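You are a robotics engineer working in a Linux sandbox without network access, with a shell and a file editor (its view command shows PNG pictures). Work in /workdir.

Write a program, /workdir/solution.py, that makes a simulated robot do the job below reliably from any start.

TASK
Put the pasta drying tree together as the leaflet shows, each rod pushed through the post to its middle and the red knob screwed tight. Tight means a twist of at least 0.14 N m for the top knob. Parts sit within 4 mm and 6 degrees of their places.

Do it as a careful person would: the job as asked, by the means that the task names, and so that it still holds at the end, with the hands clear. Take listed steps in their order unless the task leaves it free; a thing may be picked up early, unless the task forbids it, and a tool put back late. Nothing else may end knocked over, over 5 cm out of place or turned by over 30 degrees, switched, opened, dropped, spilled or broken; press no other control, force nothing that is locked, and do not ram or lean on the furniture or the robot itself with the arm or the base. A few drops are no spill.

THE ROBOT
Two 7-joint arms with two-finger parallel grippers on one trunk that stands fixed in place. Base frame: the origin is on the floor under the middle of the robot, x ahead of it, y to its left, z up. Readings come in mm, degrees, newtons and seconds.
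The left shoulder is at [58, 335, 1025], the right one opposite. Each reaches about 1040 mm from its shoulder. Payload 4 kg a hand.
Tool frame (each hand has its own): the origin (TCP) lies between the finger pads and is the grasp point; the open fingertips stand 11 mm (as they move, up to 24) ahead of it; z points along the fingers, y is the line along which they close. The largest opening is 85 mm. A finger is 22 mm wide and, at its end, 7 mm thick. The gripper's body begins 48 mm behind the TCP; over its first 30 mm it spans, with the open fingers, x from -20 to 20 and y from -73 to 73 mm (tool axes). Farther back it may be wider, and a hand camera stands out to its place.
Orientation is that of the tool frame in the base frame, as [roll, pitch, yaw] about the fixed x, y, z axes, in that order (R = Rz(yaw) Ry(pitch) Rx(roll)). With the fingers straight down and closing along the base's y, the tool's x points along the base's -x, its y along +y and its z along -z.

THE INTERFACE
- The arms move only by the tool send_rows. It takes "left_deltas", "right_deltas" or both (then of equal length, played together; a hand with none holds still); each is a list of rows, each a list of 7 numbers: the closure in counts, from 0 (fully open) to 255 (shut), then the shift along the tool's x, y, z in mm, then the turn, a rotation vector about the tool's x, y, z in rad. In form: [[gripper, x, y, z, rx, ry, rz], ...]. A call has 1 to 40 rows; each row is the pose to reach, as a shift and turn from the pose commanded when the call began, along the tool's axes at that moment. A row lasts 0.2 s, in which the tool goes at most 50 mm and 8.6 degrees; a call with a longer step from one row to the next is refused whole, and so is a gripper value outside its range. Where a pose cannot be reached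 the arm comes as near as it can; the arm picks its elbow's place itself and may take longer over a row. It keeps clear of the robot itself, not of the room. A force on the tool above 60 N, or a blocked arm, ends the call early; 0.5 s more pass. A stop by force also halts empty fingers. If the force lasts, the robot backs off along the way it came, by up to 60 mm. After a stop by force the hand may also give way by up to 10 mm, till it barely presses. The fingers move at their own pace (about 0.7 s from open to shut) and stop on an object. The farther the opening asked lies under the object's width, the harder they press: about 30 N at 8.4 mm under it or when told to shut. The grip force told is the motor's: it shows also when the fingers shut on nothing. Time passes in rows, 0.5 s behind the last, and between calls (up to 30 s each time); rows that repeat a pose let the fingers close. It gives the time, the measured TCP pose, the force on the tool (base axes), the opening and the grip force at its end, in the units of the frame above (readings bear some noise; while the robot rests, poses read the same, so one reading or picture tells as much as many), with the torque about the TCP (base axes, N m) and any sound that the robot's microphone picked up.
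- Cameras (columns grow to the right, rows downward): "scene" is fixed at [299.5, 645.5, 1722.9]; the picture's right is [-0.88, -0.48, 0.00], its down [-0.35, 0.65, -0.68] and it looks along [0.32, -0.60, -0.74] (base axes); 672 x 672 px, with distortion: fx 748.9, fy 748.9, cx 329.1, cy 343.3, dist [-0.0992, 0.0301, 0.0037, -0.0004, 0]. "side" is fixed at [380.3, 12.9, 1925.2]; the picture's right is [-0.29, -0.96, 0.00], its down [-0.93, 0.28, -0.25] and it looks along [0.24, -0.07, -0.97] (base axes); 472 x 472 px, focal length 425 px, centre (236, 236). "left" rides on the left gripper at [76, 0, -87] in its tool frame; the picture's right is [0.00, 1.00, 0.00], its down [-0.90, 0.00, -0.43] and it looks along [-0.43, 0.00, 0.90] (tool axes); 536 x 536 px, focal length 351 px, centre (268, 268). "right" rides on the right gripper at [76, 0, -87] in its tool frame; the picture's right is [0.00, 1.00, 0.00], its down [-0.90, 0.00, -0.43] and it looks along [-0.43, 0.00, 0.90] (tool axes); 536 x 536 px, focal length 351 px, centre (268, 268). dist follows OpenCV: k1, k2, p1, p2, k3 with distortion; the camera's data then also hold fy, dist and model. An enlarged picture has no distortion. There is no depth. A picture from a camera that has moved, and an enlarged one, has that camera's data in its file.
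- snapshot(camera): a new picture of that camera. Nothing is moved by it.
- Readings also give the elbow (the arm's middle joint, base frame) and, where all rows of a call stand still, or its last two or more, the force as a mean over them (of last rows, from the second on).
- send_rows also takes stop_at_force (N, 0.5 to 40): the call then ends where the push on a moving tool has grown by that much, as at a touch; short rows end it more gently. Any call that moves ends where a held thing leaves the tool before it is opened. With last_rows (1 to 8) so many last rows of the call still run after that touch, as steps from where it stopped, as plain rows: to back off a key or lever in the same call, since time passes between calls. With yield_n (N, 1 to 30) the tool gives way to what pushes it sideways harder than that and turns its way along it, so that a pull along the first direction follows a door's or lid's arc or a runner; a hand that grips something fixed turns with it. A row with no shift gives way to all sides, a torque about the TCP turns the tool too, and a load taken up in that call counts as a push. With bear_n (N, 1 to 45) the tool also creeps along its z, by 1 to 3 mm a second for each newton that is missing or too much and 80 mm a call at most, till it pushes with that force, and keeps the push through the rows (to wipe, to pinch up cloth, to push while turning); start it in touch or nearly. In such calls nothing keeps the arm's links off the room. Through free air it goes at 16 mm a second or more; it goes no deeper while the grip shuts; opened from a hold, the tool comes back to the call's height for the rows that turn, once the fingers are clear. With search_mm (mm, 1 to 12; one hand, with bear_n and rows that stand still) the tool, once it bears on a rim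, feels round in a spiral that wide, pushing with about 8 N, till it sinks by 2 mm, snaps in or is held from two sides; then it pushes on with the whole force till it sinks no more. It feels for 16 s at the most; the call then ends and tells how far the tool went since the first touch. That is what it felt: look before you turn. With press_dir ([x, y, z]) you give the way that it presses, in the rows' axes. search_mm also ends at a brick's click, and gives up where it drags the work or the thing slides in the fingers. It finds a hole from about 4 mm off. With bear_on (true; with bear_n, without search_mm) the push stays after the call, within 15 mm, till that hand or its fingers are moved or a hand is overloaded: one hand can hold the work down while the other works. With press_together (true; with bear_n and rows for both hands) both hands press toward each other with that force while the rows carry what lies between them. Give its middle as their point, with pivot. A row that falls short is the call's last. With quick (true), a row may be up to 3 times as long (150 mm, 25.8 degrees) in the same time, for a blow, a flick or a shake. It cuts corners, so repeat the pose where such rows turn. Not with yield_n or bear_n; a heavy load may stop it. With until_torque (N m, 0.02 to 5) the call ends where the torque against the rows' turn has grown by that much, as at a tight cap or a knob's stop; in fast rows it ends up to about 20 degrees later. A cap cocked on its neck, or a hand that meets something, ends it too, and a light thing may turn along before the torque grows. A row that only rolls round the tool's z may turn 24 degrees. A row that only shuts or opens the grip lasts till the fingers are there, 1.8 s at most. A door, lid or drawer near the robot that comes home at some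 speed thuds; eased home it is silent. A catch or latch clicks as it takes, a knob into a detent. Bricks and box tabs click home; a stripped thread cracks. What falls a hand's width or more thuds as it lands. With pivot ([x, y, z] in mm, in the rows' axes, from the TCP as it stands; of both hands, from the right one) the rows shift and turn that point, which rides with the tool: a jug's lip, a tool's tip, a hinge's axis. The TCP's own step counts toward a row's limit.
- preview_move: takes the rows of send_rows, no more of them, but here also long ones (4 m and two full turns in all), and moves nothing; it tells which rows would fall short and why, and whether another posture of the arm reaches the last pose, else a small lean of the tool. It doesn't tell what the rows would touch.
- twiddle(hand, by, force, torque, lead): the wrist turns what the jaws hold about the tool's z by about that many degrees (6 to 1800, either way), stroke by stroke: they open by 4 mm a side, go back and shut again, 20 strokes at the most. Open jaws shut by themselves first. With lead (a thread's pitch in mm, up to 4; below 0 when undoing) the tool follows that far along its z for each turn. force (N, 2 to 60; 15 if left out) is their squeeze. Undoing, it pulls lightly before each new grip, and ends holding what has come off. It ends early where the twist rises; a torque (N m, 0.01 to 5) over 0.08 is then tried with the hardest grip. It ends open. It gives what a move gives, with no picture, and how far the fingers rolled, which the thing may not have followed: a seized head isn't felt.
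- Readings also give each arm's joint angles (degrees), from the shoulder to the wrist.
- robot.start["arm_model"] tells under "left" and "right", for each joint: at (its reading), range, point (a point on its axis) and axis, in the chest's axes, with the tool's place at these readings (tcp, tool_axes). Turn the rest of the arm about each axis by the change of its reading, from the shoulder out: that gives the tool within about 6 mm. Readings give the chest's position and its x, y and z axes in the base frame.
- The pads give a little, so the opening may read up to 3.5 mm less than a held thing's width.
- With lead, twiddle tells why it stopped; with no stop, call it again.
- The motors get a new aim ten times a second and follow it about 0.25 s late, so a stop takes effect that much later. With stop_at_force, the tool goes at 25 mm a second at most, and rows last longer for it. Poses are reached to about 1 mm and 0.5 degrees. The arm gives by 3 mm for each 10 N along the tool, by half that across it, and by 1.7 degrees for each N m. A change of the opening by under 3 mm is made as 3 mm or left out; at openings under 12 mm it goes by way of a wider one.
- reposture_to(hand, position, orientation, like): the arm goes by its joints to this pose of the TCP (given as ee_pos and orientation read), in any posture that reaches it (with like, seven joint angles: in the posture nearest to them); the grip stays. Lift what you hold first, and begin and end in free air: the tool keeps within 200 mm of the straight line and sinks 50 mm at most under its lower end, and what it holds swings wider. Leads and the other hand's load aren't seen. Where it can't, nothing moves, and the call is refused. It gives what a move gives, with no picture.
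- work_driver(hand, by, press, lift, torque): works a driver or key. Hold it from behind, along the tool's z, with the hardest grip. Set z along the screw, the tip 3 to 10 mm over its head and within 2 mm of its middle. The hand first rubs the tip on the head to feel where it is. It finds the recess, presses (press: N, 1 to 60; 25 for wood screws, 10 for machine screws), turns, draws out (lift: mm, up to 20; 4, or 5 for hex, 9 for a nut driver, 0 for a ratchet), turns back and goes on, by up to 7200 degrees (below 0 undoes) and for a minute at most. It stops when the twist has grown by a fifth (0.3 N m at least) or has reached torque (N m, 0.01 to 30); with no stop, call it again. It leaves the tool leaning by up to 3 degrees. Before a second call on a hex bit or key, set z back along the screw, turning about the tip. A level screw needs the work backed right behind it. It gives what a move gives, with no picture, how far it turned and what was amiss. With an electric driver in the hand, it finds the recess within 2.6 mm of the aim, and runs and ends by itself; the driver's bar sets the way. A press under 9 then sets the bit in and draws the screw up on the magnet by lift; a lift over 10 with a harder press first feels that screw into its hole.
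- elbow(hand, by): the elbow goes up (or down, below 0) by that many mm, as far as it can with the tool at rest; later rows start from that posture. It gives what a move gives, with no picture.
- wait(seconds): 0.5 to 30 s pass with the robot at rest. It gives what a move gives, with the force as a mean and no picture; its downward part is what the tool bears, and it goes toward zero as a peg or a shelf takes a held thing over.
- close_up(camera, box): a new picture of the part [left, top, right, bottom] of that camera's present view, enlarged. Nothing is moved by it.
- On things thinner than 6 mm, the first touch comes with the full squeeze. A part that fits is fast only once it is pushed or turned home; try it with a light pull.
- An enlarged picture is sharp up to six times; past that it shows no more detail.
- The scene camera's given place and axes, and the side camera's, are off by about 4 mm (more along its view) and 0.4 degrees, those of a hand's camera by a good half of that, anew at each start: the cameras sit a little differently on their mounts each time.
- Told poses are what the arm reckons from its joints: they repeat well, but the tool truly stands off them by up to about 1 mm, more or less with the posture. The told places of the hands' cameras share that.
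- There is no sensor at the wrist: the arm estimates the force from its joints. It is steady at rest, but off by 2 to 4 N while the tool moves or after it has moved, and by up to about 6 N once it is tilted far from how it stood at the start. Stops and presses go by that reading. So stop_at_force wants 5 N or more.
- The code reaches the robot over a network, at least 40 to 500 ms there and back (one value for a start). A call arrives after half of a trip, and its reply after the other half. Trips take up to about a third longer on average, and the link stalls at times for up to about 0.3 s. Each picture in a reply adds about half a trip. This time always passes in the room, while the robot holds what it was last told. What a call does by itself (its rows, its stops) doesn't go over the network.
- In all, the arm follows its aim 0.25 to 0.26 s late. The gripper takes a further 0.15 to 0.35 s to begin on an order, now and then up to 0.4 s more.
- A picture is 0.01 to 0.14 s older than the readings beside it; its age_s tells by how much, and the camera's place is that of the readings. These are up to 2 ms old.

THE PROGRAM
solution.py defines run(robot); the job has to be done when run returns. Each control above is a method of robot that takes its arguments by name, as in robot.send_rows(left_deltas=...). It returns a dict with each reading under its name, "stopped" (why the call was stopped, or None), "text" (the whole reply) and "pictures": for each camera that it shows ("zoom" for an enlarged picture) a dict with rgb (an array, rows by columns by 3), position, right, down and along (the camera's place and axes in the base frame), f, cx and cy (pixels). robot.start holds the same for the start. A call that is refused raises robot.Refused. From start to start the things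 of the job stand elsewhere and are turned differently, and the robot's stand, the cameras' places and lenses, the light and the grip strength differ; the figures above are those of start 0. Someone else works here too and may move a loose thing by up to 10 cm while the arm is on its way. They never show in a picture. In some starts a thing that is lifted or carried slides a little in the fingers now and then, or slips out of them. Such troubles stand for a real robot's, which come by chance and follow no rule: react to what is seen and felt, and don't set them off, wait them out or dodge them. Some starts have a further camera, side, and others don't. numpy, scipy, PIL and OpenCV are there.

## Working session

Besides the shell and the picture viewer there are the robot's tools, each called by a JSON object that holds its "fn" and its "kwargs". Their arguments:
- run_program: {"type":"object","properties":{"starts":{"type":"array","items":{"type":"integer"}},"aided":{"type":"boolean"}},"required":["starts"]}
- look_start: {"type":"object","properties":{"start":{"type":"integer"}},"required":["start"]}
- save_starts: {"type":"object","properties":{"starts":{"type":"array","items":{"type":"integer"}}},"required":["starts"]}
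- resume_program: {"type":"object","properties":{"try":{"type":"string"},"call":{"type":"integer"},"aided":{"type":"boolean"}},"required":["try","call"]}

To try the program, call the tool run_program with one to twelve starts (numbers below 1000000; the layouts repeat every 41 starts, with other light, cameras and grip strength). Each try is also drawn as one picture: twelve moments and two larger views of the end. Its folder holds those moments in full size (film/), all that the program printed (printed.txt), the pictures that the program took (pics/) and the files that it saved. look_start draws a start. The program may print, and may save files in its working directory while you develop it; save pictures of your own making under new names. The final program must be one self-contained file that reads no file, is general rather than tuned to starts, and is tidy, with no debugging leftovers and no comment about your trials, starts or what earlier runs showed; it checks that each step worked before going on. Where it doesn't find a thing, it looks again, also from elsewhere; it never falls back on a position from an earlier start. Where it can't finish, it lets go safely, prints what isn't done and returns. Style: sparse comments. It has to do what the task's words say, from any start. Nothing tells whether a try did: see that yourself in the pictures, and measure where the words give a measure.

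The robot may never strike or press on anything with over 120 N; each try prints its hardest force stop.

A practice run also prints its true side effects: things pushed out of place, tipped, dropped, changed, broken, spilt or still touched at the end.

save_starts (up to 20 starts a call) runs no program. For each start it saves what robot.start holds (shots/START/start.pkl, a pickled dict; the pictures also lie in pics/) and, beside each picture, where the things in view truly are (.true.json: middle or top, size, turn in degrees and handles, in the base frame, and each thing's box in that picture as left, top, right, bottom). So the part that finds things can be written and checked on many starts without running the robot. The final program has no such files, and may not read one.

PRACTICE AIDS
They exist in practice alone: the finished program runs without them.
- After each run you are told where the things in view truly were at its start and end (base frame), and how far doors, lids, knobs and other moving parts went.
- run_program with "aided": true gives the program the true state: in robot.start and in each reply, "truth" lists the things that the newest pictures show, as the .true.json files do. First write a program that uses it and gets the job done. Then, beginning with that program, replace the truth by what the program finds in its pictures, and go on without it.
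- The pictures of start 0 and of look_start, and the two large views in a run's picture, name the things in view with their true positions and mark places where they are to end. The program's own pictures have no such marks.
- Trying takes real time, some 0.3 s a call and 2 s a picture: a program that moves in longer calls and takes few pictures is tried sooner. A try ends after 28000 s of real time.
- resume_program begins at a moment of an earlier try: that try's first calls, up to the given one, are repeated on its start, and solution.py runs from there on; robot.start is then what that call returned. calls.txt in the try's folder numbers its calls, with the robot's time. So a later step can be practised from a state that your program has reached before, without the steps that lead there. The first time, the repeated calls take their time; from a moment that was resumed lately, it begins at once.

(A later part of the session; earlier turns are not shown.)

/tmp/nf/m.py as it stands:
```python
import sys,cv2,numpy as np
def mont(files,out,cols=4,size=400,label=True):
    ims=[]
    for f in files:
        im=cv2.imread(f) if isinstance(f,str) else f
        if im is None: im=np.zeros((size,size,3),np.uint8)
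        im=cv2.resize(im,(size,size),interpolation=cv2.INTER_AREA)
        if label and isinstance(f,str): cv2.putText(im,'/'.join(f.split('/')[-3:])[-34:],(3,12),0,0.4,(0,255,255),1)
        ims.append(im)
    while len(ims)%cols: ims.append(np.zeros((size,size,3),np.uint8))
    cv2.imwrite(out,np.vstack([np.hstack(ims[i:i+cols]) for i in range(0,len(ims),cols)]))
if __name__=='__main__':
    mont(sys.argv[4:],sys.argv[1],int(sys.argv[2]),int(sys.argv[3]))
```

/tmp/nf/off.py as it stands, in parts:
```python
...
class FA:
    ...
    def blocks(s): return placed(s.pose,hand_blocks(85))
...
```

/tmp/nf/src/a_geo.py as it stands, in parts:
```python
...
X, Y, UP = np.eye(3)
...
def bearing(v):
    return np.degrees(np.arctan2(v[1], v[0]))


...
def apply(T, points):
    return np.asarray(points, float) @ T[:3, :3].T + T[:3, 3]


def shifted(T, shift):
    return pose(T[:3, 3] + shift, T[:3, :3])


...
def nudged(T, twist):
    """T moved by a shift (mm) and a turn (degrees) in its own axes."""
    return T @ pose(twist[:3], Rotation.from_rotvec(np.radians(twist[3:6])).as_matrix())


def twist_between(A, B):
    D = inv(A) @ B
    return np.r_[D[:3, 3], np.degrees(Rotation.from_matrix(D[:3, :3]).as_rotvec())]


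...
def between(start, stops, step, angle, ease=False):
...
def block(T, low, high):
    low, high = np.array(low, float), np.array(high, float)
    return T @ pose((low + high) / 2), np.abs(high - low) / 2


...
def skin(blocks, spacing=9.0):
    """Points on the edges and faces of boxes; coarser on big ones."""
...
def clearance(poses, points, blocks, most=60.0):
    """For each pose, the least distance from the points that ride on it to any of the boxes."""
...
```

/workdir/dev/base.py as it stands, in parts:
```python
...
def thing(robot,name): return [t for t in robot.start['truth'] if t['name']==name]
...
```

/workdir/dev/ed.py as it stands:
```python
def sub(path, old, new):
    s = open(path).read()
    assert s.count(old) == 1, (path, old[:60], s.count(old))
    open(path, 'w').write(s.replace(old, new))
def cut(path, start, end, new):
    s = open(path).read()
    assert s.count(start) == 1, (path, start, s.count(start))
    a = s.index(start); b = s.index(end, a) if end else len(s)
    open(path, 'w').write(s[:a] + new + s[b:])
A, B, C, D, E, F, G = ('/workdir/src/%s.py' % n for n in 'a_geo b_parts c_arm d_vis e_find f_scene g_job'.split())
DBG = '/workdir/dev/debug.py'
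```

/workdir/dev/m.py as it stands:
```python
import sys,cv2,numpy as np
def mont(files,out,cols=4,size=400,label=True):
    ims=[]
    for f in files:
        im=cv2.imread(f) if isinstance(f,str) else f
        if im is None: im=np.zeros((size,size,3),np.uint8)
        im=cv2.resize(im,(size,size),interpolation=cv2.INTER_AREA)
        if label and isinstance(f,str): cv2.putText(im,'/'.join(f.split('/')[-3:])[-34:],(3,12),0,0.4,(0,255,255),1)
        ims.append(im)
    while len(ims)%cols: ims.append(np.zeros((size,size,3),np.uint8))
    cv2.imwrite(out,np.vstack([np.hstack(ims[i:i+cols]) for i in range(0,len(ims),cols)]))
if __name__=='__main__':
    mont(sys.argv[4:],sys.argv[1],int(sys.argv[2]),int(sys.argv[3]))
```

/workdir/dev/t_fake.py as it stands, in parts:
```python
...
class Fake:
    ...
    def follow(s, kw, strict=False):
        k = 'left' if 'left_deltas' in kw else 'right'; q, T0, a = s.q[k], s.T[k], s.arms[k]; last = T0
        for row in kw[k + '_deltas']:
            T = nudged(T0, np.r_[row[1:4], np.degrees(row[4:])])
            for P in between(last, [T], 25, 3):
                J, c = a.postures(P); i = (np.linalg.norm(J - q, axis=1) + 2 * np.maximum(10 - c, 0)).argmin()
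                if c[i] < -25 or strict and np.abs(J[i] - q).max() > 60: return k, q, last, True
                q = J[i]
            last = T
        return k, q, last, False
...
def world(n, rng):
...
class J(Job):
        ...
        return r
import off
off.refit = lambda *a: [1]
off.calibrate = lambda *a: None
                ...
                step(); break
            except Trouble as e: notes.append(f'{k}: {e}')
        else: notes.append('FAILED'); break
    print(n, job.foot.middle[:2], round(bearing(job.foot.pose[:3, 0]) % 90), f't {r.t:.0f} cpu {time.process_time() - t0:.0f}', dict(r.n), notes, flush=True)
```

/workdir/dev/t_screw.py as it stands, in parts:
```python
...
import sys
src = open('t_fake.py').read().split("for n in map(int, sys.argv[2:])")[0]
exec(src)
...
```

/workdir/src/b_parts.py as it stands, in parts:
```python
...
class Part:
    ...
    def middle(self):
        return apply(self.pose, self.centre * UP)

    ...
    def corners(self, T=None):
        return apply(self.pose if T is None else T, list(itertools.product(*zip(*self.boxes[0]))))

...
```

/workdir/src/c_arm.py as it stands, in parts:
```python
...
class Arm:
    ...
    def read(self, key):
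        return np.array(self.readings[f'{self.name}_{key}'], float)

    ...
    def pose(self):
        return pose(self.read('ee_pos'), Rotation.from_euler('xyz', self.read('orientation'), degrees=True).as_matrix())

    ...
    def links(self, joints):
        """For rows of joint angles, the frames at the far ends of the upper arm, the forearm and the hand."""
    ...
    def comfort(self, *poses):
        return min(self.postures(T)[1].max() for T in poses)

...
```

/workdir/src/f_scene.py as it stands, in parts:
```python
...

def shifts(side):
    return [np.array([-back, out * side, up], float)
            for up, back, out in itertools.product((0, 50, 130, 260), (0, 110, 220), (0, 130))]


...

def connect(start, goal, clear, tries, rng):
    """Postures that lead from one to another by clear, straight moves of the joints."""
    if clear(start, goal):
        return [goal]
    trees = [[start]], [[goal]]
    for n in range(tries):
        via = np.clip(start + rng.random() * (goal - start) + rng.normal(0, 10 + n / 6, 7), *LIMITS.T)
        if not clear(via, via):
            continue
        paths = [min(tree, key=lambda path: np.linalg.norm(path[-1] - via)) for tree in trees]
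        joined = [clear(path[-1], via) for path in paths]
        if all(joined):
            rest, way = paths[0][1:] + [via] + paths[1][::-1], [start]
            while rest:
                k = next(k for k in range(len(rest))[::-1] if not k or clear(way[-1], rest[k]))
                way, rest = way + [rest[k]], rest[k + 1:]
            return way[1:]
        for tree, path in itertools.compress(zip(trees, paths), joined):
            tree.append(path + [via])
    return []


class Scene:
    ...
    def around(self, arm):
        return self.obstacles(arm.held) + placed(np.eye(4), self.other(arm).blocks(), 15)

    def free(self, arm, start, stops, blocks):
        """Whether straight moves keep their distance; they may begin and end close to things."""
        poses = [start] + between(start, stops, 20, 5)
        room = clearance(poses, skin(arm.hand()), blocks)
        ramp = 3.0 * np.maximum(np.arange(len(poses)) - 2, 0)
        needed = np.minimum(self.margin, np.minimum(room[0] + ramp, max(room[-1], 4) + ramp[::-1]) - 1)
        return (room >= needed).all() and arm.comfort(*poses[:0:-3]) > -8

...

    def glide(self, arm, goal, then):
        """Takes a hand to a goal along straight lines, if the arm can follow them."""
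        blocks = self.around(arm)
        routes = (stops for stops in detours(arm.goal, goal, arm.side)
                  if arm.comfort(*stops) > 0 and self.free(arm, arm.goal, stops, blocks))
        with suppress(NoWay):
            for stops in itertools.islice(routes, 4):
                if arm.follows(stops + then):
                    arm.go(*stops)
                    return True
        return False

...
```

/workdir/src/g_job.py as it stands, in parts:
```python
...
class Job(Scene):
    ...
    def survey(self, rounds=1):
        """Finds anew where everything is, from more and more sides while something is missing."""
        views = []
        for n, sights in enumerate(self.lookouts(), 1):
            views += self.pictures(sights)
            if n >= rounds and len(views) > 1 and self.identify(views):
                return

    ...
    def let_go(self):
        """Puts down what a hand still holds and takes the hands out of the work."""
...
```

View /tmp/a.png

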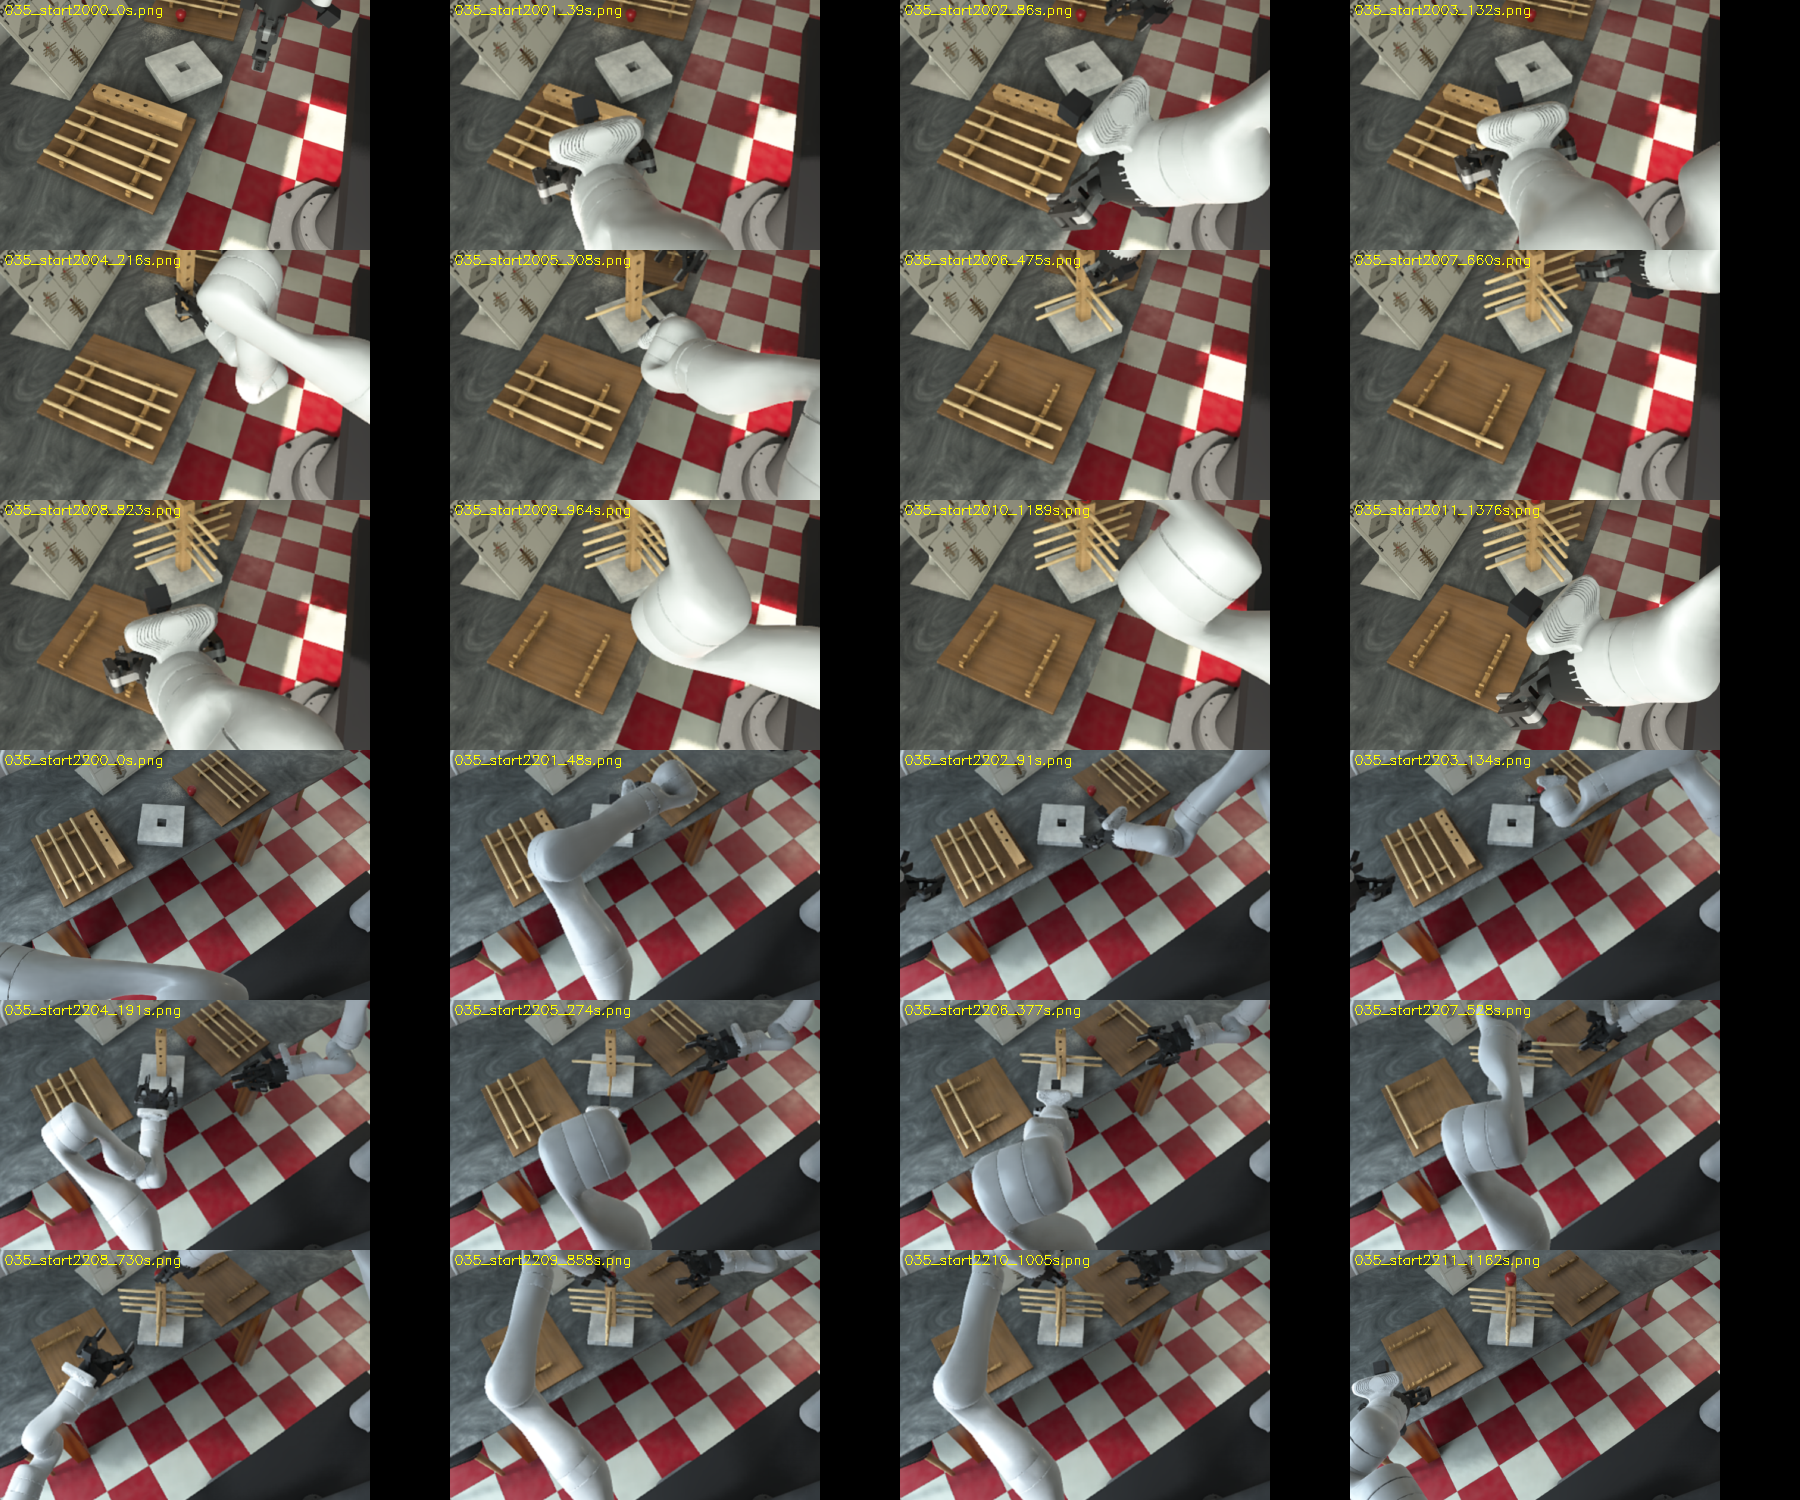

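```bash
cd /workdir && ls runs/035_start22/pics | grep png | sed -n 60,100p | tr '\n' ' '; a=$(ls runs/035_start22/pics/*.png | sed -n '30,$p' | grep -B1 -m1 _left | head -1); echo $a; python3 dev/m.py /tmp/a.png 4 400 runs/035_start20/pics/{411,448}_zoom.png $a runs/035_start22/pics/115_zoom.png
```

```text
279_zoom.png 284_zoom.png 290_zoom.png 302_zoom.png 303_zoom.png 306_zoom.png 311_zoom.png 316_zoom.png 328_zoom.png 329_zoom.png 332_zoom.png 336_zoom.png 343_zoom.png 347_left.png 351_left.png 356_right.png 360_right.png 365_zoom.png 375_zoom.png 384_zoom.png 390_zoom.png 399_zoom.png 400_zoom.png 403_zoom.png 404_zoom.png 409_zoom.png 415_zoom.png 439_zoom.png 457_zoom.png 475_zoom.png 493_zoom.png 511_zoom.png 521_zoom.png 526_zoom.png 530_zoom.png 532_zoom.png 534_zoom.png 536_zoom.png 538_zoom.png 540_zoom.png 542_zoom.png runs/035_start22/pics/343_zoom.png
```

View /tmp/a.png

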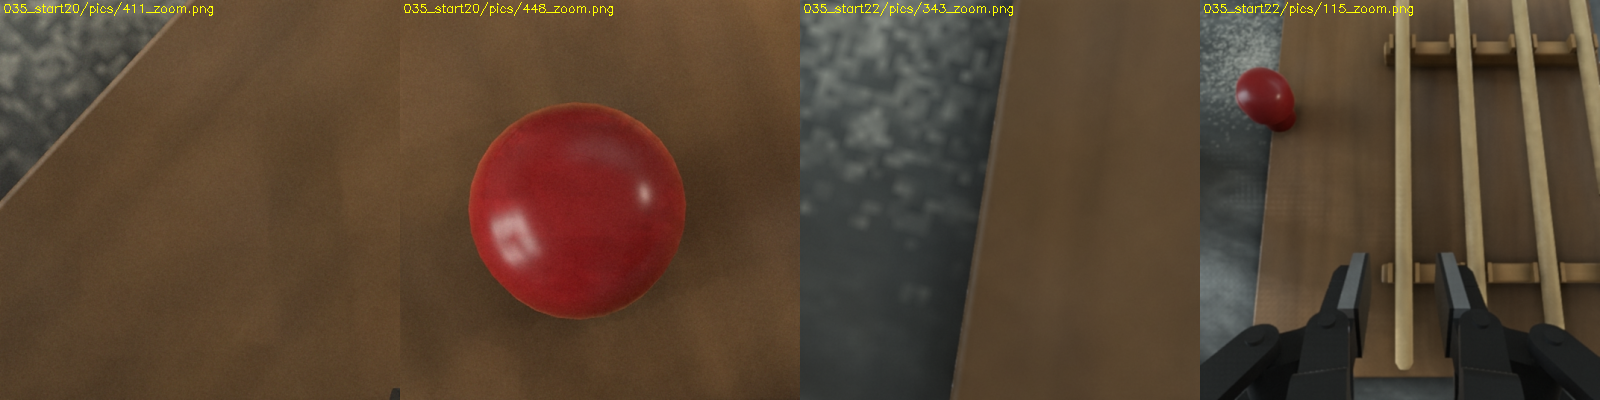

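```bash
cd /workdir && for r in 023_start3 026_start0; do n=$(grep -n 'slipped' runs/$r/log.txt | head -1 | cut -d: -f1); sed -n "$((n-12)),$((n))p" runs/$r/log.txt | cut -c1-200; echo; done; grep -c . runs/035_start23/calls.txt; python3 - <<'P'
import re
for r in ('035_start23','035_start21'):
    L=[l.split() for l in open(f'/workdir/runs/{r}/calls.txt')]
    for k in range(1,len(L)):
        if L[k][3]=='snapshot' and not any(l[3]=='snapshot' for l in L[max(k-14,0):k]) and k>70:
            print(r,' '.join(f'{l[1]}:{l[3][:4]}' for l in L[k-16:k+1]))
P
echo; echo swings with load:; awk '/^grasp call/{h=1} /^watch|^gauge|^!!/{h=0} h&&/ repo /{n[FILENAME]++} END{for(f in n) print f, n[f]}' runs/03[0-7]*/log.txt | sort
```

```text
plan_for call 211 t=299.7 cpu 0.2 left Hold(height=-45, pitch=-38, sink=12, rise=0) cost -38 at [720.7 453.1 769. ] pick 4/52 place -81/52 roll -0
  216 send l [668.7, 449.3, 778.5] F [-2.6, 0.5, 0.7] M [0.1, -0.14, 0.14] 28.3 [   2   49   25  110 -127   27  127] 
grasp call 217 t=309.4 cpu 0.1 [[100]] [1.4 0.1 0. ] gap 10.1
watch call 222 t=321.4 cpu 0.1 right wanted 9 got 9/34 q [  60   30  -19  114  100   69 -139]
gauge call 224 t=321.4 cpu 0.2 [[85, 87], [97, 96]] base [ 0.3 -0.   0.1] held [ 0.7 -0.1  0.8] grip [-0.9  0.4 -1.9 -0.  -0.2  0.1] basetilt 0.1
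  226 send l [682.6, 253.9, 940.4] F [-1.6, 3.7, 1.1] M [-0.35, 0.0, 0.03] 10.1 [ -4  49  14  64 -50  79 111] 
gauge call 228 t=325.9 cpu 0.2 [[77, 93], [98, 82]] base [0.4 0.3 0.3] held [-0.8  7.9  0.6] grip [ 0.3  0.4 -9.9 -0.  -0.2  0.1] basetilt 0.1
  229 send l [704.4, 105.8, 940.4] F [-2.1, 3.0, 0.1] M [-0.27, -0.03, 0.21] 10.1 [  9  50  13  61 -51  71  98] 
gauge call 231 t=332.7 cpu 0.2 [[93, 97], [47, 17]] base [0.7 0.1 0. ] held [ 2.5 -9.4  5.7] grip [15.2  0.2 -0.5  0.2  8.8  0. ] basetilt 0.0
  232 send l [702.7, 115.7, 944.6] F [-2.4, 2.0, -3.0] M [-0.18, -0.12, 0.26] 10.1 [  4  50   9  65 -56  70 105] stopped in row 5 (left hand): the force on the tool changed by as much as was asked; th
!! gauge call 234 t=334.8: the post isn't where it should be
!! thread_rod call 234 t=334.8: the post isn't where it should be
!! let_go call 237 t=343.1: the rod slipped out of the left hand

  242 repo l [802.7, 400.7, 874.4] F [1.4, -2.6, 0.7] M [0.5, 0.16, 0.3] 28.4 [-15  49 -16  77  25  22  14]  dq 37 dt 2.4 miss 3
  243 repo l [608.6, 300.8, 853.8] F [0.0, -1.2, 0.4] M [0.23, 0.33, 0.05] 28.4 [  0  32  -2 108  -6  16  11]  dq 32 dt 2.6 miss 3
  247 send l [640.7, 296.1, 780.2] F [-0.4, -0.2, 0.3] M [0.15, 0.15, 0.28] 28.4 [  1  44  -2 104  -6   8  11]  
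grasp call 248 t=446.9 cpu 0.3 [[99]] [-0.1 -0.1  0. ] gap 9.9
  glide left False call 249 cpu 0.7
  swing left False call 249 cpu 0.0
  glide left False call 249 cpu 0.7
  250 repo r [478.9, -181.0, 1033.4] F [-1.2, -0.7, 0.1] M [-0.25, -0.1, -0.1] 28.4 [ 22  15 -26 106  48  64 -67]  dq 46 dt 4.5 miss 2
  251 repo r [442.2, -295.3, 1003.1] F [-0.4, 0.1, -0.1] M [-0.16, -0.02, -0.15] 28.4 [  1  10 -19 107  21  61 -22]  dq 45 dt 3.1 miss 3
  252 repo r [443.0, -362.8, 1019.5] F [-0.8, -0.9, -0.3] M [-0.14, 0.15, -0.16] 28.4 [-22   6 -13 107  -6  57  24]  dq 46 dt 3.0 miss 4
  253 repo r [469.8, -470.1, 1090.2] F [-1.4, -0.5, 0.7] M [-0.12, -0.09, -0.25] 28.4 [-40   1  -2 108 -35  54  70]  dq 47 dt 3.1 miss 3
  256 send l [584.9, 231.6, 880.4] F [-0.4, -1.9, 0.4] M [0.52, 0.2, 0.13] 0.0 [ 20  28  11 110  -8  19   2] stopped in row 8 (left hand): the held thing left the tool; the commanded pose is now the m
!! travel call 256 t=464.1: the rod slipped out of the left hand

607
035_start23 285.9:send 289.6:repo 293.2:repo 293.5:prev 294.8:send 295.1:clos 296.4:send 299.0:send 300.5:send 301.8:send 302.1:prev 303.7:send 305.0:send 306.7:send 309.9:repo 310.2:prev 310.4:snap
035_start23 536.3:clos 538.6:send 542.1:repo 545.5:repo 545.8:prev 546.0:clos 547.5:send 550.0:send 551.4:send 552.7:send 553.1:prev 555.0:send 556.4:send 558.2:send 561.4:repo 561.7:prev 561.9:snap
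035_start23 1081.8:send 1082.9:send 1085.5:send 1086.8:send 1087.8:send 1088.7:send 1090.1:send 1092.2:send 1092.6:prev 1094.4:send 1094.7:clos 1095.3:prev 1096.5:send 1096.7:clos 1100.5:repo 1100.7:prev 1101.0:snap
035_start21 135.3:send 138.3:repo 141.2:repo 141.3:prev 142.3:send 142.4:clos 143.5:send 145.9:send 147.6:send 148.8:send 148.9:prev 152.1:send 153.7:send 156.8:repo 159.8:repo 159.9:prev 160.0:snap
035_start21 428.3:send 430.2:send 432.5:repo 434.8:repo 434.9:prev 435.0:clos 435.1:clos 436.3:send 436.4:prev 440.2:send 443.3:send 444.5:send 446.5:send 448.4:send 452.1:repo 452.2:prev 452.3:snap
035_start21 750.9:send 753.9:send 755.5:send 757.5:send 757.6:clos 761.2:repo 764.1:repo 767.8:repo 767.9:prev 768.0:clos 770.9:repo 773.4:repo 777.8:repo 777.9:prev 783.1:repo 783.2:prev 783.3:snap

swings with load:
runs/030_start58/log.txt 27
runs/030_start59/log.txt 32
runs/030_start60/log.txt 24
runs/031_start48/log.txt 35
runs/031_start57/log.txt 25
runs/032_start57/log.txt 25
runs/032_start82/log.txt 26
runs/032_start83/log.txt 25
runs/032_start86/log.txt 25
runs/033_start84/log.txt 18
runs/033_start85/log.txt 16
runs/033_start87/log.txt 10
runs/033_start88/log.txt 24
runs/034_start87/log.txt 17
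runs/034_start90/log.txt 26
runs/034_start91/log.txt 25
runs/037_start20/log.txt 26
runs/037_start21/log.txt 19
runs/037_start22/log.txt 18
```

```bash
cd /workdir && cp -r src src_bak_037 && cd dev && cat > t_carry.py <<'P'
"""How long loads are over the table's edge, and low over the knob."""
import sys
exec(open('t_fake.py').read().split("import off\n")[0])
import off
off.refit = lambda *a: [1]
off.calibrate = lambda *a: None
S = collections.defaultdict(list)
class Fake2(Fake):
    carrying = None
    def tally(s, k, poses):
        job = s.job; arm = s.carrying
        if arm is None or arm.name != k: return
        edge = min(t.corners()[:, 0].min() for t in job.boards + [job.foot]) - 10
        path = [T @ arm.grip for T in poses]
        tall = [block(pose(job.knob.middle), (-18, -18, -18), (18, 18, 18 + 70))]
        room = clearance(path, skin(arm.held.blocks(pose())), tall) if arm.held is not job.knob else np.full(len(path), 60)
        for T, c in zip(path, room):
            m = apply(T, arm.held.centre * UP); s.cur.append((np.clip((edge + 40 - m[0]) / 50, 0, 1), c < 3, m[2] - 750))
    def send_rows(s, **kw):
        k = 'left' if 'left_deltas' in kw else 'right'
        s.tally(k, [nudged(s.T[k], np.r_[row[1:4], np.degrees(row[4:])]) for row in kw[k + '_deltas']]); return Fake.send_rows(s, **kw)
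    def reposture_to(s, hand, position, orientation, like):
        n = int(np.abs(s.q[hand] - like).max() / 4) + 2
        if s.carrying and s.carrying.name == hand: s.n['loadswing'] += 1
        s.tally(hand, list(s.arms[hand].links(np.linspace(s.q[hand], like, n))[2])); return Fake.reposture_to(s, hand, position, orientation, like)
class J2(J):
    def grasp(s, plan): J.grasp(s, plan); s.robot.carrying = plan.arm; s.robot.cur = []
    def bring(s, plan):
        try: J.bring(s, plan)
        finally: s.robot.carrying = None
        a = np.array(s.robot.cur, float); S[plan.part.name].append((len(a), a[:, 0].mean(), a[:15, 0].mean(), a[:, 1].any(), a[:, 2].mean()))
for n in map(int, sys.argv[2:]):
    rng = np.random.default_rng([n, int(sys.argv[1])]) if int(sys.argv[1]) else None
    r = Fake2(n); r.job = job = J2(r)
    try: job.W = world(n, rng)
    except IndexError: continue
    job.jog = set(); t0 = time.process_time()
    off.find_foot = lambda v: job.W[0]; off.find_boards = lambda v, f: job.W[1]
    steps = [job.prepare, job.ready_knob, job.stand_post] + [partial(job.fit_rod, i) for i in range(8)] + [job.place_knob]
    notes = []
    for k, step in enumerate(steps):
        for attempt in range(3):
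            try:
                if attempt: job.let_go(); job.survey()
                step(); break
            except Trouble as e: notes.append(f'{k}: {e}')
        else: notes.append('FAILED'); break
    print(n, job.foot.middle[:2], round(bearing(job.foot.pose[:3, 0]) % 90), f't {r.t:.0f} cpu {time.process_time() - t0:.0f}', dict(r.n), np.mean(S['rod'][-8:], 0), notes, flush=True)
for k, v in S.items(): print(k, 'rows, off table, off table early, over knob, height', np.mean(v, 0))
P
(python3 t_carry.py 0 0 1 2 3 4 5 6 7 8 9 20 > /tmp/c1.txt & python3 t_carry.py 0 10 11 12 13 14 15 16 17 18 19 21 23 > /tmp/c2.txt; wait); cat /tmp/c1.txt /tmp/c2.txt
```

```text
0 [676. -66.] 89 t 538 cpu 9 {'bend': 84, 'preview': 52, 'nomove': 1, 'rows': 126, 'short': 0, 'loadswing': 2} [ 24.75   0.25   0.06   0.   131.97] []
1 [735. -43.] 10 t 533 cpu 8 {'bend': 79, 'preview': 52, 'nomove': 1, 'rows': 127, 'short': 0} [ 23.5    0.01   0.     0.   118.63] []
2 [731. -10.] 58 t 495 cpu 7 {'bend': 67, 'preview': 50, 'nomove': 2, 'rows': 127, 'short': 0} [ 18.75   0.1    0.05   0.12 110.2 ] []
3 [711.  64.] 9 t 491 cpu 6 {'bend': 65, 'preview': 50, 'nomove': 1, 'rows': 127, 'short': 0} [ 25.12   0.23   0.04   0.38 117.33] []
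4 [ 787. -152.] 67 t 499 cpu 8 {'bend': 73, 'preview': 55, 'nomove': 2, 'rows': 128, 'short': 0, 'loadswing': 3} [ 19.38   0.     0.     0.   116.68] []
5 [689. -41.] 18 t 521 cpu 8 {'bend': 78, 'preview': 51, 'nomove': 1, 'rows': 126, 'short': 0} [ 21.38   0.18   0.06   0.25 110.87] []
6 [693. -59.] 31 t 502 cpu 7 {'bend': 75, 'preview': 51, 'nomove': 1, 'rows': 125, 'short': 0} [ 19.38   0.21   0.1    0.12 113.19] []
7 [719.  58.] 56 t 575 cpu 14 {'bend': 86, 'preview': 58, 'nomove': 3, 'rows': 136, 'short': 0} [ 17.75   0.     0.     0.12 109.71] []
8 [664. -14.] 1 t 541 cpu 9 {'bend': 79, 'preview': 50, 'nomove': 1, 'rows': 128, 'short': 0} [ 24.5    0.26   0.08   0.   127.39] []
9 [698. -95.] 4 t 541 cpu 9 {'bend': 85, 'preview': 55, 'nomove': 1, 'rows': 125, 'short': 0, 'loadswing': 3} [ 26.5    0.16   0.02   0.   130.57] []
20 [630.  12.] 50 t 524 cpu 10 {'bend': 80, 'preview': 50, 'nomove': 2, 'rows': 121, 'short': 0} [ 19.62   0.24   0.08   0.25 109.74] []
post rows, off table, off table early, over knob, height [ 32.73   0.     0.     0.   163.35]
rod rows, off table, off table early, over knob, height [ 21.88   0.15   0.05   0.11 117.84]
knob rows, off table, off table early, over knob, height [ 26.75   0.     0.     0.   197.82]
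10 [714.  -6.] 44 t 511 cpu 8 {'bend': 72, 'preview': 50, 'nomove': 2, 'rows': 125, 'short': 0} [ 16.88   0.     0.     0.25 105.56] []
11 [ 652. -100.] 69 t 607 cpu 21 {'bend': 96, 'preview': 63, 'nomove': 2, 'rows': 140, 'short': 0, 'loadswing': 3} [ 23.88   0.21   0.06   0.12 120.18] []
12 [735. -51.] 54 t 501 cpu 9 {'bend': 72, 'preview': 51, 'nomove': 2, 'rows': 126, 'short': 0} [ 18.     0.     0.     0.12 106.38] []
13 [688.  61.] 14 t 534 cpu 8 {'bend': 80, 'preview': 50, 'nomove': 1, 'rows': 127, 'short': 0} [ 21.62   0.17   0.06   0.12 118.42] []
14 [667.  67.] 89 t 531 cpu 9 {'bend': 77, 'preview': 50, 'nomove': 1, 'rows': 123, 'short': 0} [ 26.25   0.26   0.05   0.12 128.13] []
15 [654. -17.] 86 t 606 cpu 24 {'bend': 92, 'preview': 59, 'nomove': 2, 'rows': 137, 'short': 0} [ 26.38   0.26   0.08   0.   125.22] []
16 [700.  48.] 75 t 531 cpu 10 {'bend': 80, 'preview': 50, 'nomove': 2, 'rows': 125, 'short': 0} [ 23.5    0.12   0.03   0.12 124.6 ] []
17 [ 729. -111.] 21 t 531 cpu 7 {'bend': 79, 'preview': 51, 'nomove': 1, 'rows': 125, 'short': 0} [ 20.5    0.     0.     0.12 109.74] []
18 [686.  57.] 21 t 516 cpu 8 {'bend': 75, 'preview': 53, 'nomove': 1, 'rows': 126, 'short': 0} [ 21.25   0.15   0.06   0.   108.79] []
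19 [ 650. -146.] 62 t 538 cpu 8 {'bend': 80, 'preview': 52, 'nomove': 1, 'rows': 128, 'short': 0, 'loadswing': 3} [ 24.     0.25   0.11   0.   124.64] []
21 [748.  -6.] 72 t 571 cpu 21 {'bend': 91, 'preview': 64, 'nomove': 2, 'rows': 139, 'short': 0, 'loadswing': 5} [ 20.88   0.2    0.09   0.   112.71] []
23 [675.  48.] 30 t 528 cpu 8 {'bend': 80, 'preview': 51, 'nomove': 1, 'rows': 126, 'short': 0} [ 20.25   0.19   0.07   0.   116.37] []
post rows, off table, off table early, over knob, height [ 32.33   0.     0.     0.   153.97]
rod rows, off table, off table early, over knob, height [ 21.95   0.15   0.05   0.08 116.73]
knob rows, off table, off table early, over knob, height [ 30.93   0.07   0.09   0.   185.63]
```

```bash
cd /workdir/dev && python3 - <<'P'
from ed import *
cut(F, "def shifts(side):", "def connect(", '''def shifts(side, backs=(0, 110, 220)):
    return [np.array([-back, out * side, up], float)
            for up, back, out in itertools.product((0, 50, 130, 260), backs, (0, 130))]


def detours(start, goal, offsets):
    """Routes as lists of stops, each with its cost."""
    middle = nudged(start, twist_between(start, goal) / 2)
    routes = [(0, [goal])]
    for shift in offsets[1:]:
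        a, m, b = (shifted(T, shift) for T in (start, middle, goal))
        for stops in ([a, b, goal], [m, goal], [a, goal], [b, goal]):
            legs = np.diff([T[:3, 3] for T in [start] + stops], axis=0)
            routes.append((np.linalg.norm(legs, axis=1).sum() + 40 * len(stops) + abs(shift[0]), stops))
    return routes


''')
cut(F, "    def glide(self, arm, goal, then):", "        with suppress(NoWay):\n            for stops in itertools.islice(routes, 4)", '''    def hazard(self, arm, stops):
        """What a route risks if the load slips: its length off the table's edge, and low over the knob."""
        if not arm.held:
            return 0
        path = np.array(between(arm.goal, stops, 30, 8)) @ arm.grip
        edge = min(thing.corners()[:, 0].min() for thing in self.boards + [self.foot])
        cost = 150 * np.clip((edge + 50 - (path @ [0, 0, arm.held.centre, 1])[:, 0]) / 70, 0, 1).sum()
        if self.knob not in (None, arm.held):
            headroom = block(pose(self.knob.middle), (-28, -28, 0), (28, 28, 95))
            cost += 150 * (clearance(path, skin(arm.held.blocks(pose())), [headroom]) < 0).sum()
        return cost

    def glide(self, arm, goal, then):
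        """Takes a hand to a goal along straight lines, if the arm can follow them."""
        blocks = self.around(arm)
        offsets = shifts(arm.side) + (shifts(arm.side, (-50, -100, 50)) if arm.held else [])
        routes = sorted(detours(arm.goal, goal, offsets), key=lambda route: route[0] + self.hazard(arm, route[1]))
        routes = (stops for _, stops in routes if arm.comfort(*stops) > 0 and self.free(arm, arm.goal, stops, blocks))
''')
P
(python3 t_carry.py 0 0 1 2 3 4 5 6 7 8 9 20 > /tmp/c1.txt & python3 t_carry.py 0 10 11 12 13 14 15 16 17 18 19 21 23 > /tmp/c2.txt; wait); cat /tmp/c1.txt /tmp/c2.txt
```

```text
0 [676. -66.] 89 t 540 cpu 13 {'bend': 82, 'preview': 50, 'nomove': 1, 'rows': 127, 'short': 0} [ 25.38   0.22   0.04   0.   130.51] []
1 [735. -43.] 10 t 533 cpu 11 {'bend': 79, 'preview': 52, 'nomove': 1, 'rows': 127, 'short': 0} [ 23.25   0.     0.     0.   118.47] []
2 [731. -10.] 58 t 490 cpu 10 {'bend': 66, 'preview': 50, 'nomove': 2, 'rows': 127, 'short': 0} [ 19.12   0.04   0.01   0.12 116.66] []
3 [711.  64.] 9 t 495 cpu 10 {'bend': 66, 'preview': 50, 'nomove': 1, 'rows': 127, 'short': 0} [ 26.75   0.22   0.02   0.12 123.41] []
4 [ 787. -152.] 67 t 498 cpu 11 {'bend': 73, 'preview': 55, 'nomove': 2, 'rows': 128, 'short': 0, 'loadswing': 3} [ 19.12   0.     0.     0.   118.08] []
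5 [689. -41.] 18 t 523 cpu 10 {'bend': 78, 'preview': 51, 'nomove': 1, 'rows': 126, 'short': 0} [ 22.     0.11   0.01   0.   120.85] []
6 [693. -59.] 31 t 505 cpu 9 {'bend': 76, 'preview': 51, 'nomove': 1, 'rows': 125, 'short': 0} [ 19.75   0.1    0.     0.   122.93] []
7 [719.  58.] 56 t 574 cpu 16 {'bend': 86, 'preview': 58, 'nomove': 3, 'rows': 135, 'short': 0} [ 17.88   0.     0.     0.12 111.23] []
8 [664. -14.] 1 t 542 cpu 12 {'bend': 79, 'preview': 50, 'nomove': 1, 'rows': 128, 'short': 0} [ 24.62   0.25   0.06   0.   123.93] []
9 [698. -95.] 4 t 537 cpu 13 {'bend': 82, 'preview': 50, 'nomove': 1, 'rows': 126, 'short': 0} [ 24.38   0.14   0.03   0.   114.4 ] []
20 [630.  12.] 50 t 526 cpu 12 {'bend': 80, 'preview': 50, 'nomove': 2, 'rows': 121, 'short': 0} [ 19.88   0.13   0.02   0.   121.26] []
post rows, off table, off table early, over knob, height [ 32.73   0.     0.     0.   163.35]
rod rows, off table, off table early, over knob, height [ 22.01   0.11   0.02   0.03 120.16]
knob rows, off table, off table early, over knob, height [ 26.5    0.     0.     0.   200.58]
10 [714.  -6.] 44 t 513 cpu 11 {'bend': 73, 'preview': 50, 'nomove': 2, 'rows': 125, 'short': 0} [ 17.5    0.     0.     0.   112.51] []
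11 [ 652. -100.] 69 t 614 cpu 27 {'bend': 96, 'preview': 63, 'nomove': 2, 'rows': 141, 'short': 0, 'loadswing': 3} [ 23.38   0.14   0.02   0.12 118.51] []
12 [735. -51.] 54 t 502 cpu 11 {'bend': 72, 'preview': 51, 'nomove': 2, 'rows': 126, 'short': 0} [ 19.     0.     0.     0.   111.81] []
13 [688.  61.] 14 t 526 cpu 10 {'bend': 76, 'preview': 50, 'nomove': 1, 'rows': 127, 'short': 0} [ 22.62   0.09   0.     0.   129.97] []
14 [667.  67.] 89 t 532 cpu 13 {'bend': 77, 'preview': 50, 'nomove': 1, 'rows': 123, 'short': 0} [ 27.     0.24   0.05   0.12 132.94] []
15 [654. -17.] 86 t 603 cpu 29 {'bend': 92, 'preview': 57, 'nomove': 2, 'rows': 137, 'short': 0} [ 25.12   0.27   0.09   0.   121.6 ] []
16 [700.  48.] 75 t 531 cpu 13 {'bend': 80, 'preview': 50, 'nomove': 2, 'rows': 124, 'short': 0} [ 22.75   0.06   0.     0.12 123.67] []
17 [ 729. -111.] 21 t 525 cpu 8 {'bend': 77, 'preview': 51, 'nomove': 1, 'rows': 125, 'short': 0} [ 20.75   0.     0.     0.   113.84] []
18 [686.  57.] 21 t 520 cpu 9 {'bend': 76, 'preview': 53, 'nomove': 1, 'rows': 126, 'short': 0} [ 21.62   0.07   0.     0.   112.61] []
19 [ 650. -146.] 62 t 541 cpu 10 {'bend': 81, 'preview': 51, 'nomove': 1, 'rows': 128, 'short': 0, 'loadswing': 3} [ 24.25   0.15   0.01   0.   133.87] []
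21 [748.  -6.] 72 t 576 cpu 21 {'bend': 91, 'preview': 66, 'nomove': 2, 'rows': 140, 'short': 0, 'loadswing': 9} [ 20.75   0.08   0.01   0.   115.95] []
23 [675.  48.] 30 t 531 cpu 8 {'bend': 80, 'preview': 51, 'nomove': 1, 'rows': 126, 'short': 0} [ 20.62   0.08   0.     0.   123.33] []
post rows, off table, off table early, over knob, height [ 35.92   0.     0.     0.   162.09]
rod rows, off table, off table early, over knob, height [ 22.11   0.1    0.01   0.03 120.88]
knob rows, off table, off table early, over knob, height [ 31.47   0.01   0.02   0.   201.16]
```

```bash
cd /workdir/dev && cat t_lay.py t_moved.py
```

```text
import sys
src=open('t_fake.py').read().split('for n in map(int')[0]
exec(src)
class J2(J):
    def bring(s, plan):
        s.note.append(f'{plan.arm.name[0]} {plan.hold.pitch} cost {plan.cost:.0f} pick {bearing(plan.pick[:3,2]):.0f}/{np.degrees(-np.arcsin(.9999*plan.pick[2,2])):.0f} tilt {tilt(plan.place @ plan.grip):.0f}'); J.bring(s, plan)
for k in range(int(sys.argv[1]), int(sys.argv[2])):
    rng = np.random.default_rng(k); n = k % 20
    r = Fake(n); job = J2(r); W = list(world(n, rng)); job.note = []; job.jog = set(); t0 = time.process_time()
    while True:
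        place = W[0].middle * [1, 1, 0] + [rng.uniform(-130, 110), rng.uniform(-210, -110), rng.choice([758, 768.1])]
        axis = heading(rng.uniform(0, 360)) if k % 4 else -UP
        knob = Knob(along(frame(place, axis), -22))
        if place[0] > 570 and clearance([knob.pose], skin(knob.blocks(pose())), [b for t in [W[0]] + W[1] for b in t.blocks()])[0] > (8 if place[2] < 760 else -.1) and (place[2] < 760 or clearance([knob.pose], np.array([[0,0,22.]]), [b.blocks()[0] for b in W[1]])[0] < 19): break
    W[4] = knob; job.W = W
    off.find_foot = lambda v: job.W[0]; off.find_boards = lambda v, f: job.W[1]
    job.prepare(); t1 = r.t
    for attempt in range(3):
        try:
            if attempt: job.let_go(); job.survey()
            job.ready_knob(); break
        except Trouble as e: job.note.append(str(e))
    print(k, (place - W[0].middle)[:2].round(), round(bearing(axis)) if k % 4 else 'down', f't {r.t - t1:.0f} cpu {time.process_time() - t0:.0f}', job.note, flush=True)
import sys
src=open('t_fake.py').read().split('for n in map(int')[0]
exec(src)
class J3(J):
    def bring(s, plan): s.note.append('lay'); plan.part.pose = plan.place @ plan.grip
    def set_down(s, *a): pass
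    def survey(s, *a): s.knob = s.W[4]
what = sys.argv[1]; bad = 0; N = 0; tally = collections.Counter()
for k in range(int(sys.argv[2]), int(sys.argv[3])):
    rng = np.random.default_rng(k); n = k % 20
    r = Fake(n); job = J3(r); W = job.W = list(world(n, rng)); job.note = []; t0 = time.process_time()
    job.foot, job.boards, job.loose, job.post, job.knob = W[0], W[1], list(W[2]), W[3], W[4]; job.unseen = []
    part = {'post': W[3], 'knob': W[4], 'late': W[4], 'rod': W[2][rng.integers(8)]}[what]; T0 = part.pose
    if what == 'late':
        job.ready_knob(); job.note = []; T0 = part.pose
        job.standing = True; job.straighten(); job.loose = []; job.fitted = [Rod(job.hole(j)) for j in range(8)]; job.offsets = [0] * 8
    things = [b for t in job.parts() if t is not part for b in t.blocks()] + [b for t in W[1] for b in t.blocks()[1:]]
    for _ in range(3000):
        part.pose = T0
        part.pose = shifted(turned(T0, UP, rng.uniform(-20, 20), part.middle), heading(rng.uniform(0, 360)) * rng.uniform(25, 100))
        over = any((np.abs(apply(inv(b.pose), part.middle)[:2]) < np.array(BOARD_HALF) - 3).all() for b in W[1])
        part.pose = shifted(part.pose, (740 + 10 * over + .01 - part.corners()[:, 2].min()) * UP)
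        if part.middle[0] > 570 and clearance([part.pose], skin(part.blocks(pose()), 4), things + [b.blocks()[0] for b in W[1]] * (not over))[0] > 1: break
    else: continue
    N += 1
    try:
        if what == 'post': p = job.plan_for(Post, [job.seat()], [(SOCKET_DEPTH + 35) * UP])
        elif what == 'knob': job.ready_knob(); p = None
        elif what == 'late': p = job.plan_for(Knob, [pose(job.top() + 7 * UP)], [35 * UP])
        else:
            job.standing = True; job.straighten(); job.loose = [part]; i = int(rng.integers(8)); job.fitted = [Rod(job.hole(j)) for j in range(i)]
            ways = Rod(job.hole(i)).frames(); p = job.plan_for(Rod, ways, [-(ENTRY + 30) * way[:3, 2] for way in ways])
        tally[(len(job.note), p and tuple(p.hold), p and getattr(p, 'opening', 0))] += 1
    except Trouble as e:
        bad += 1; print(k, n, (part.middle - W[0].middle).round(), 'moved', (part.pose - T0)[:3, 3].round(), 'gap', clearance([part.pose], skin(part.blocks(pose()), 4), things).round(), job.note, e, f'cpu {time.process_time() - t0:.0f}', flush=True)
print('bad', bad, 'of', N); print(tally.most_common())
```

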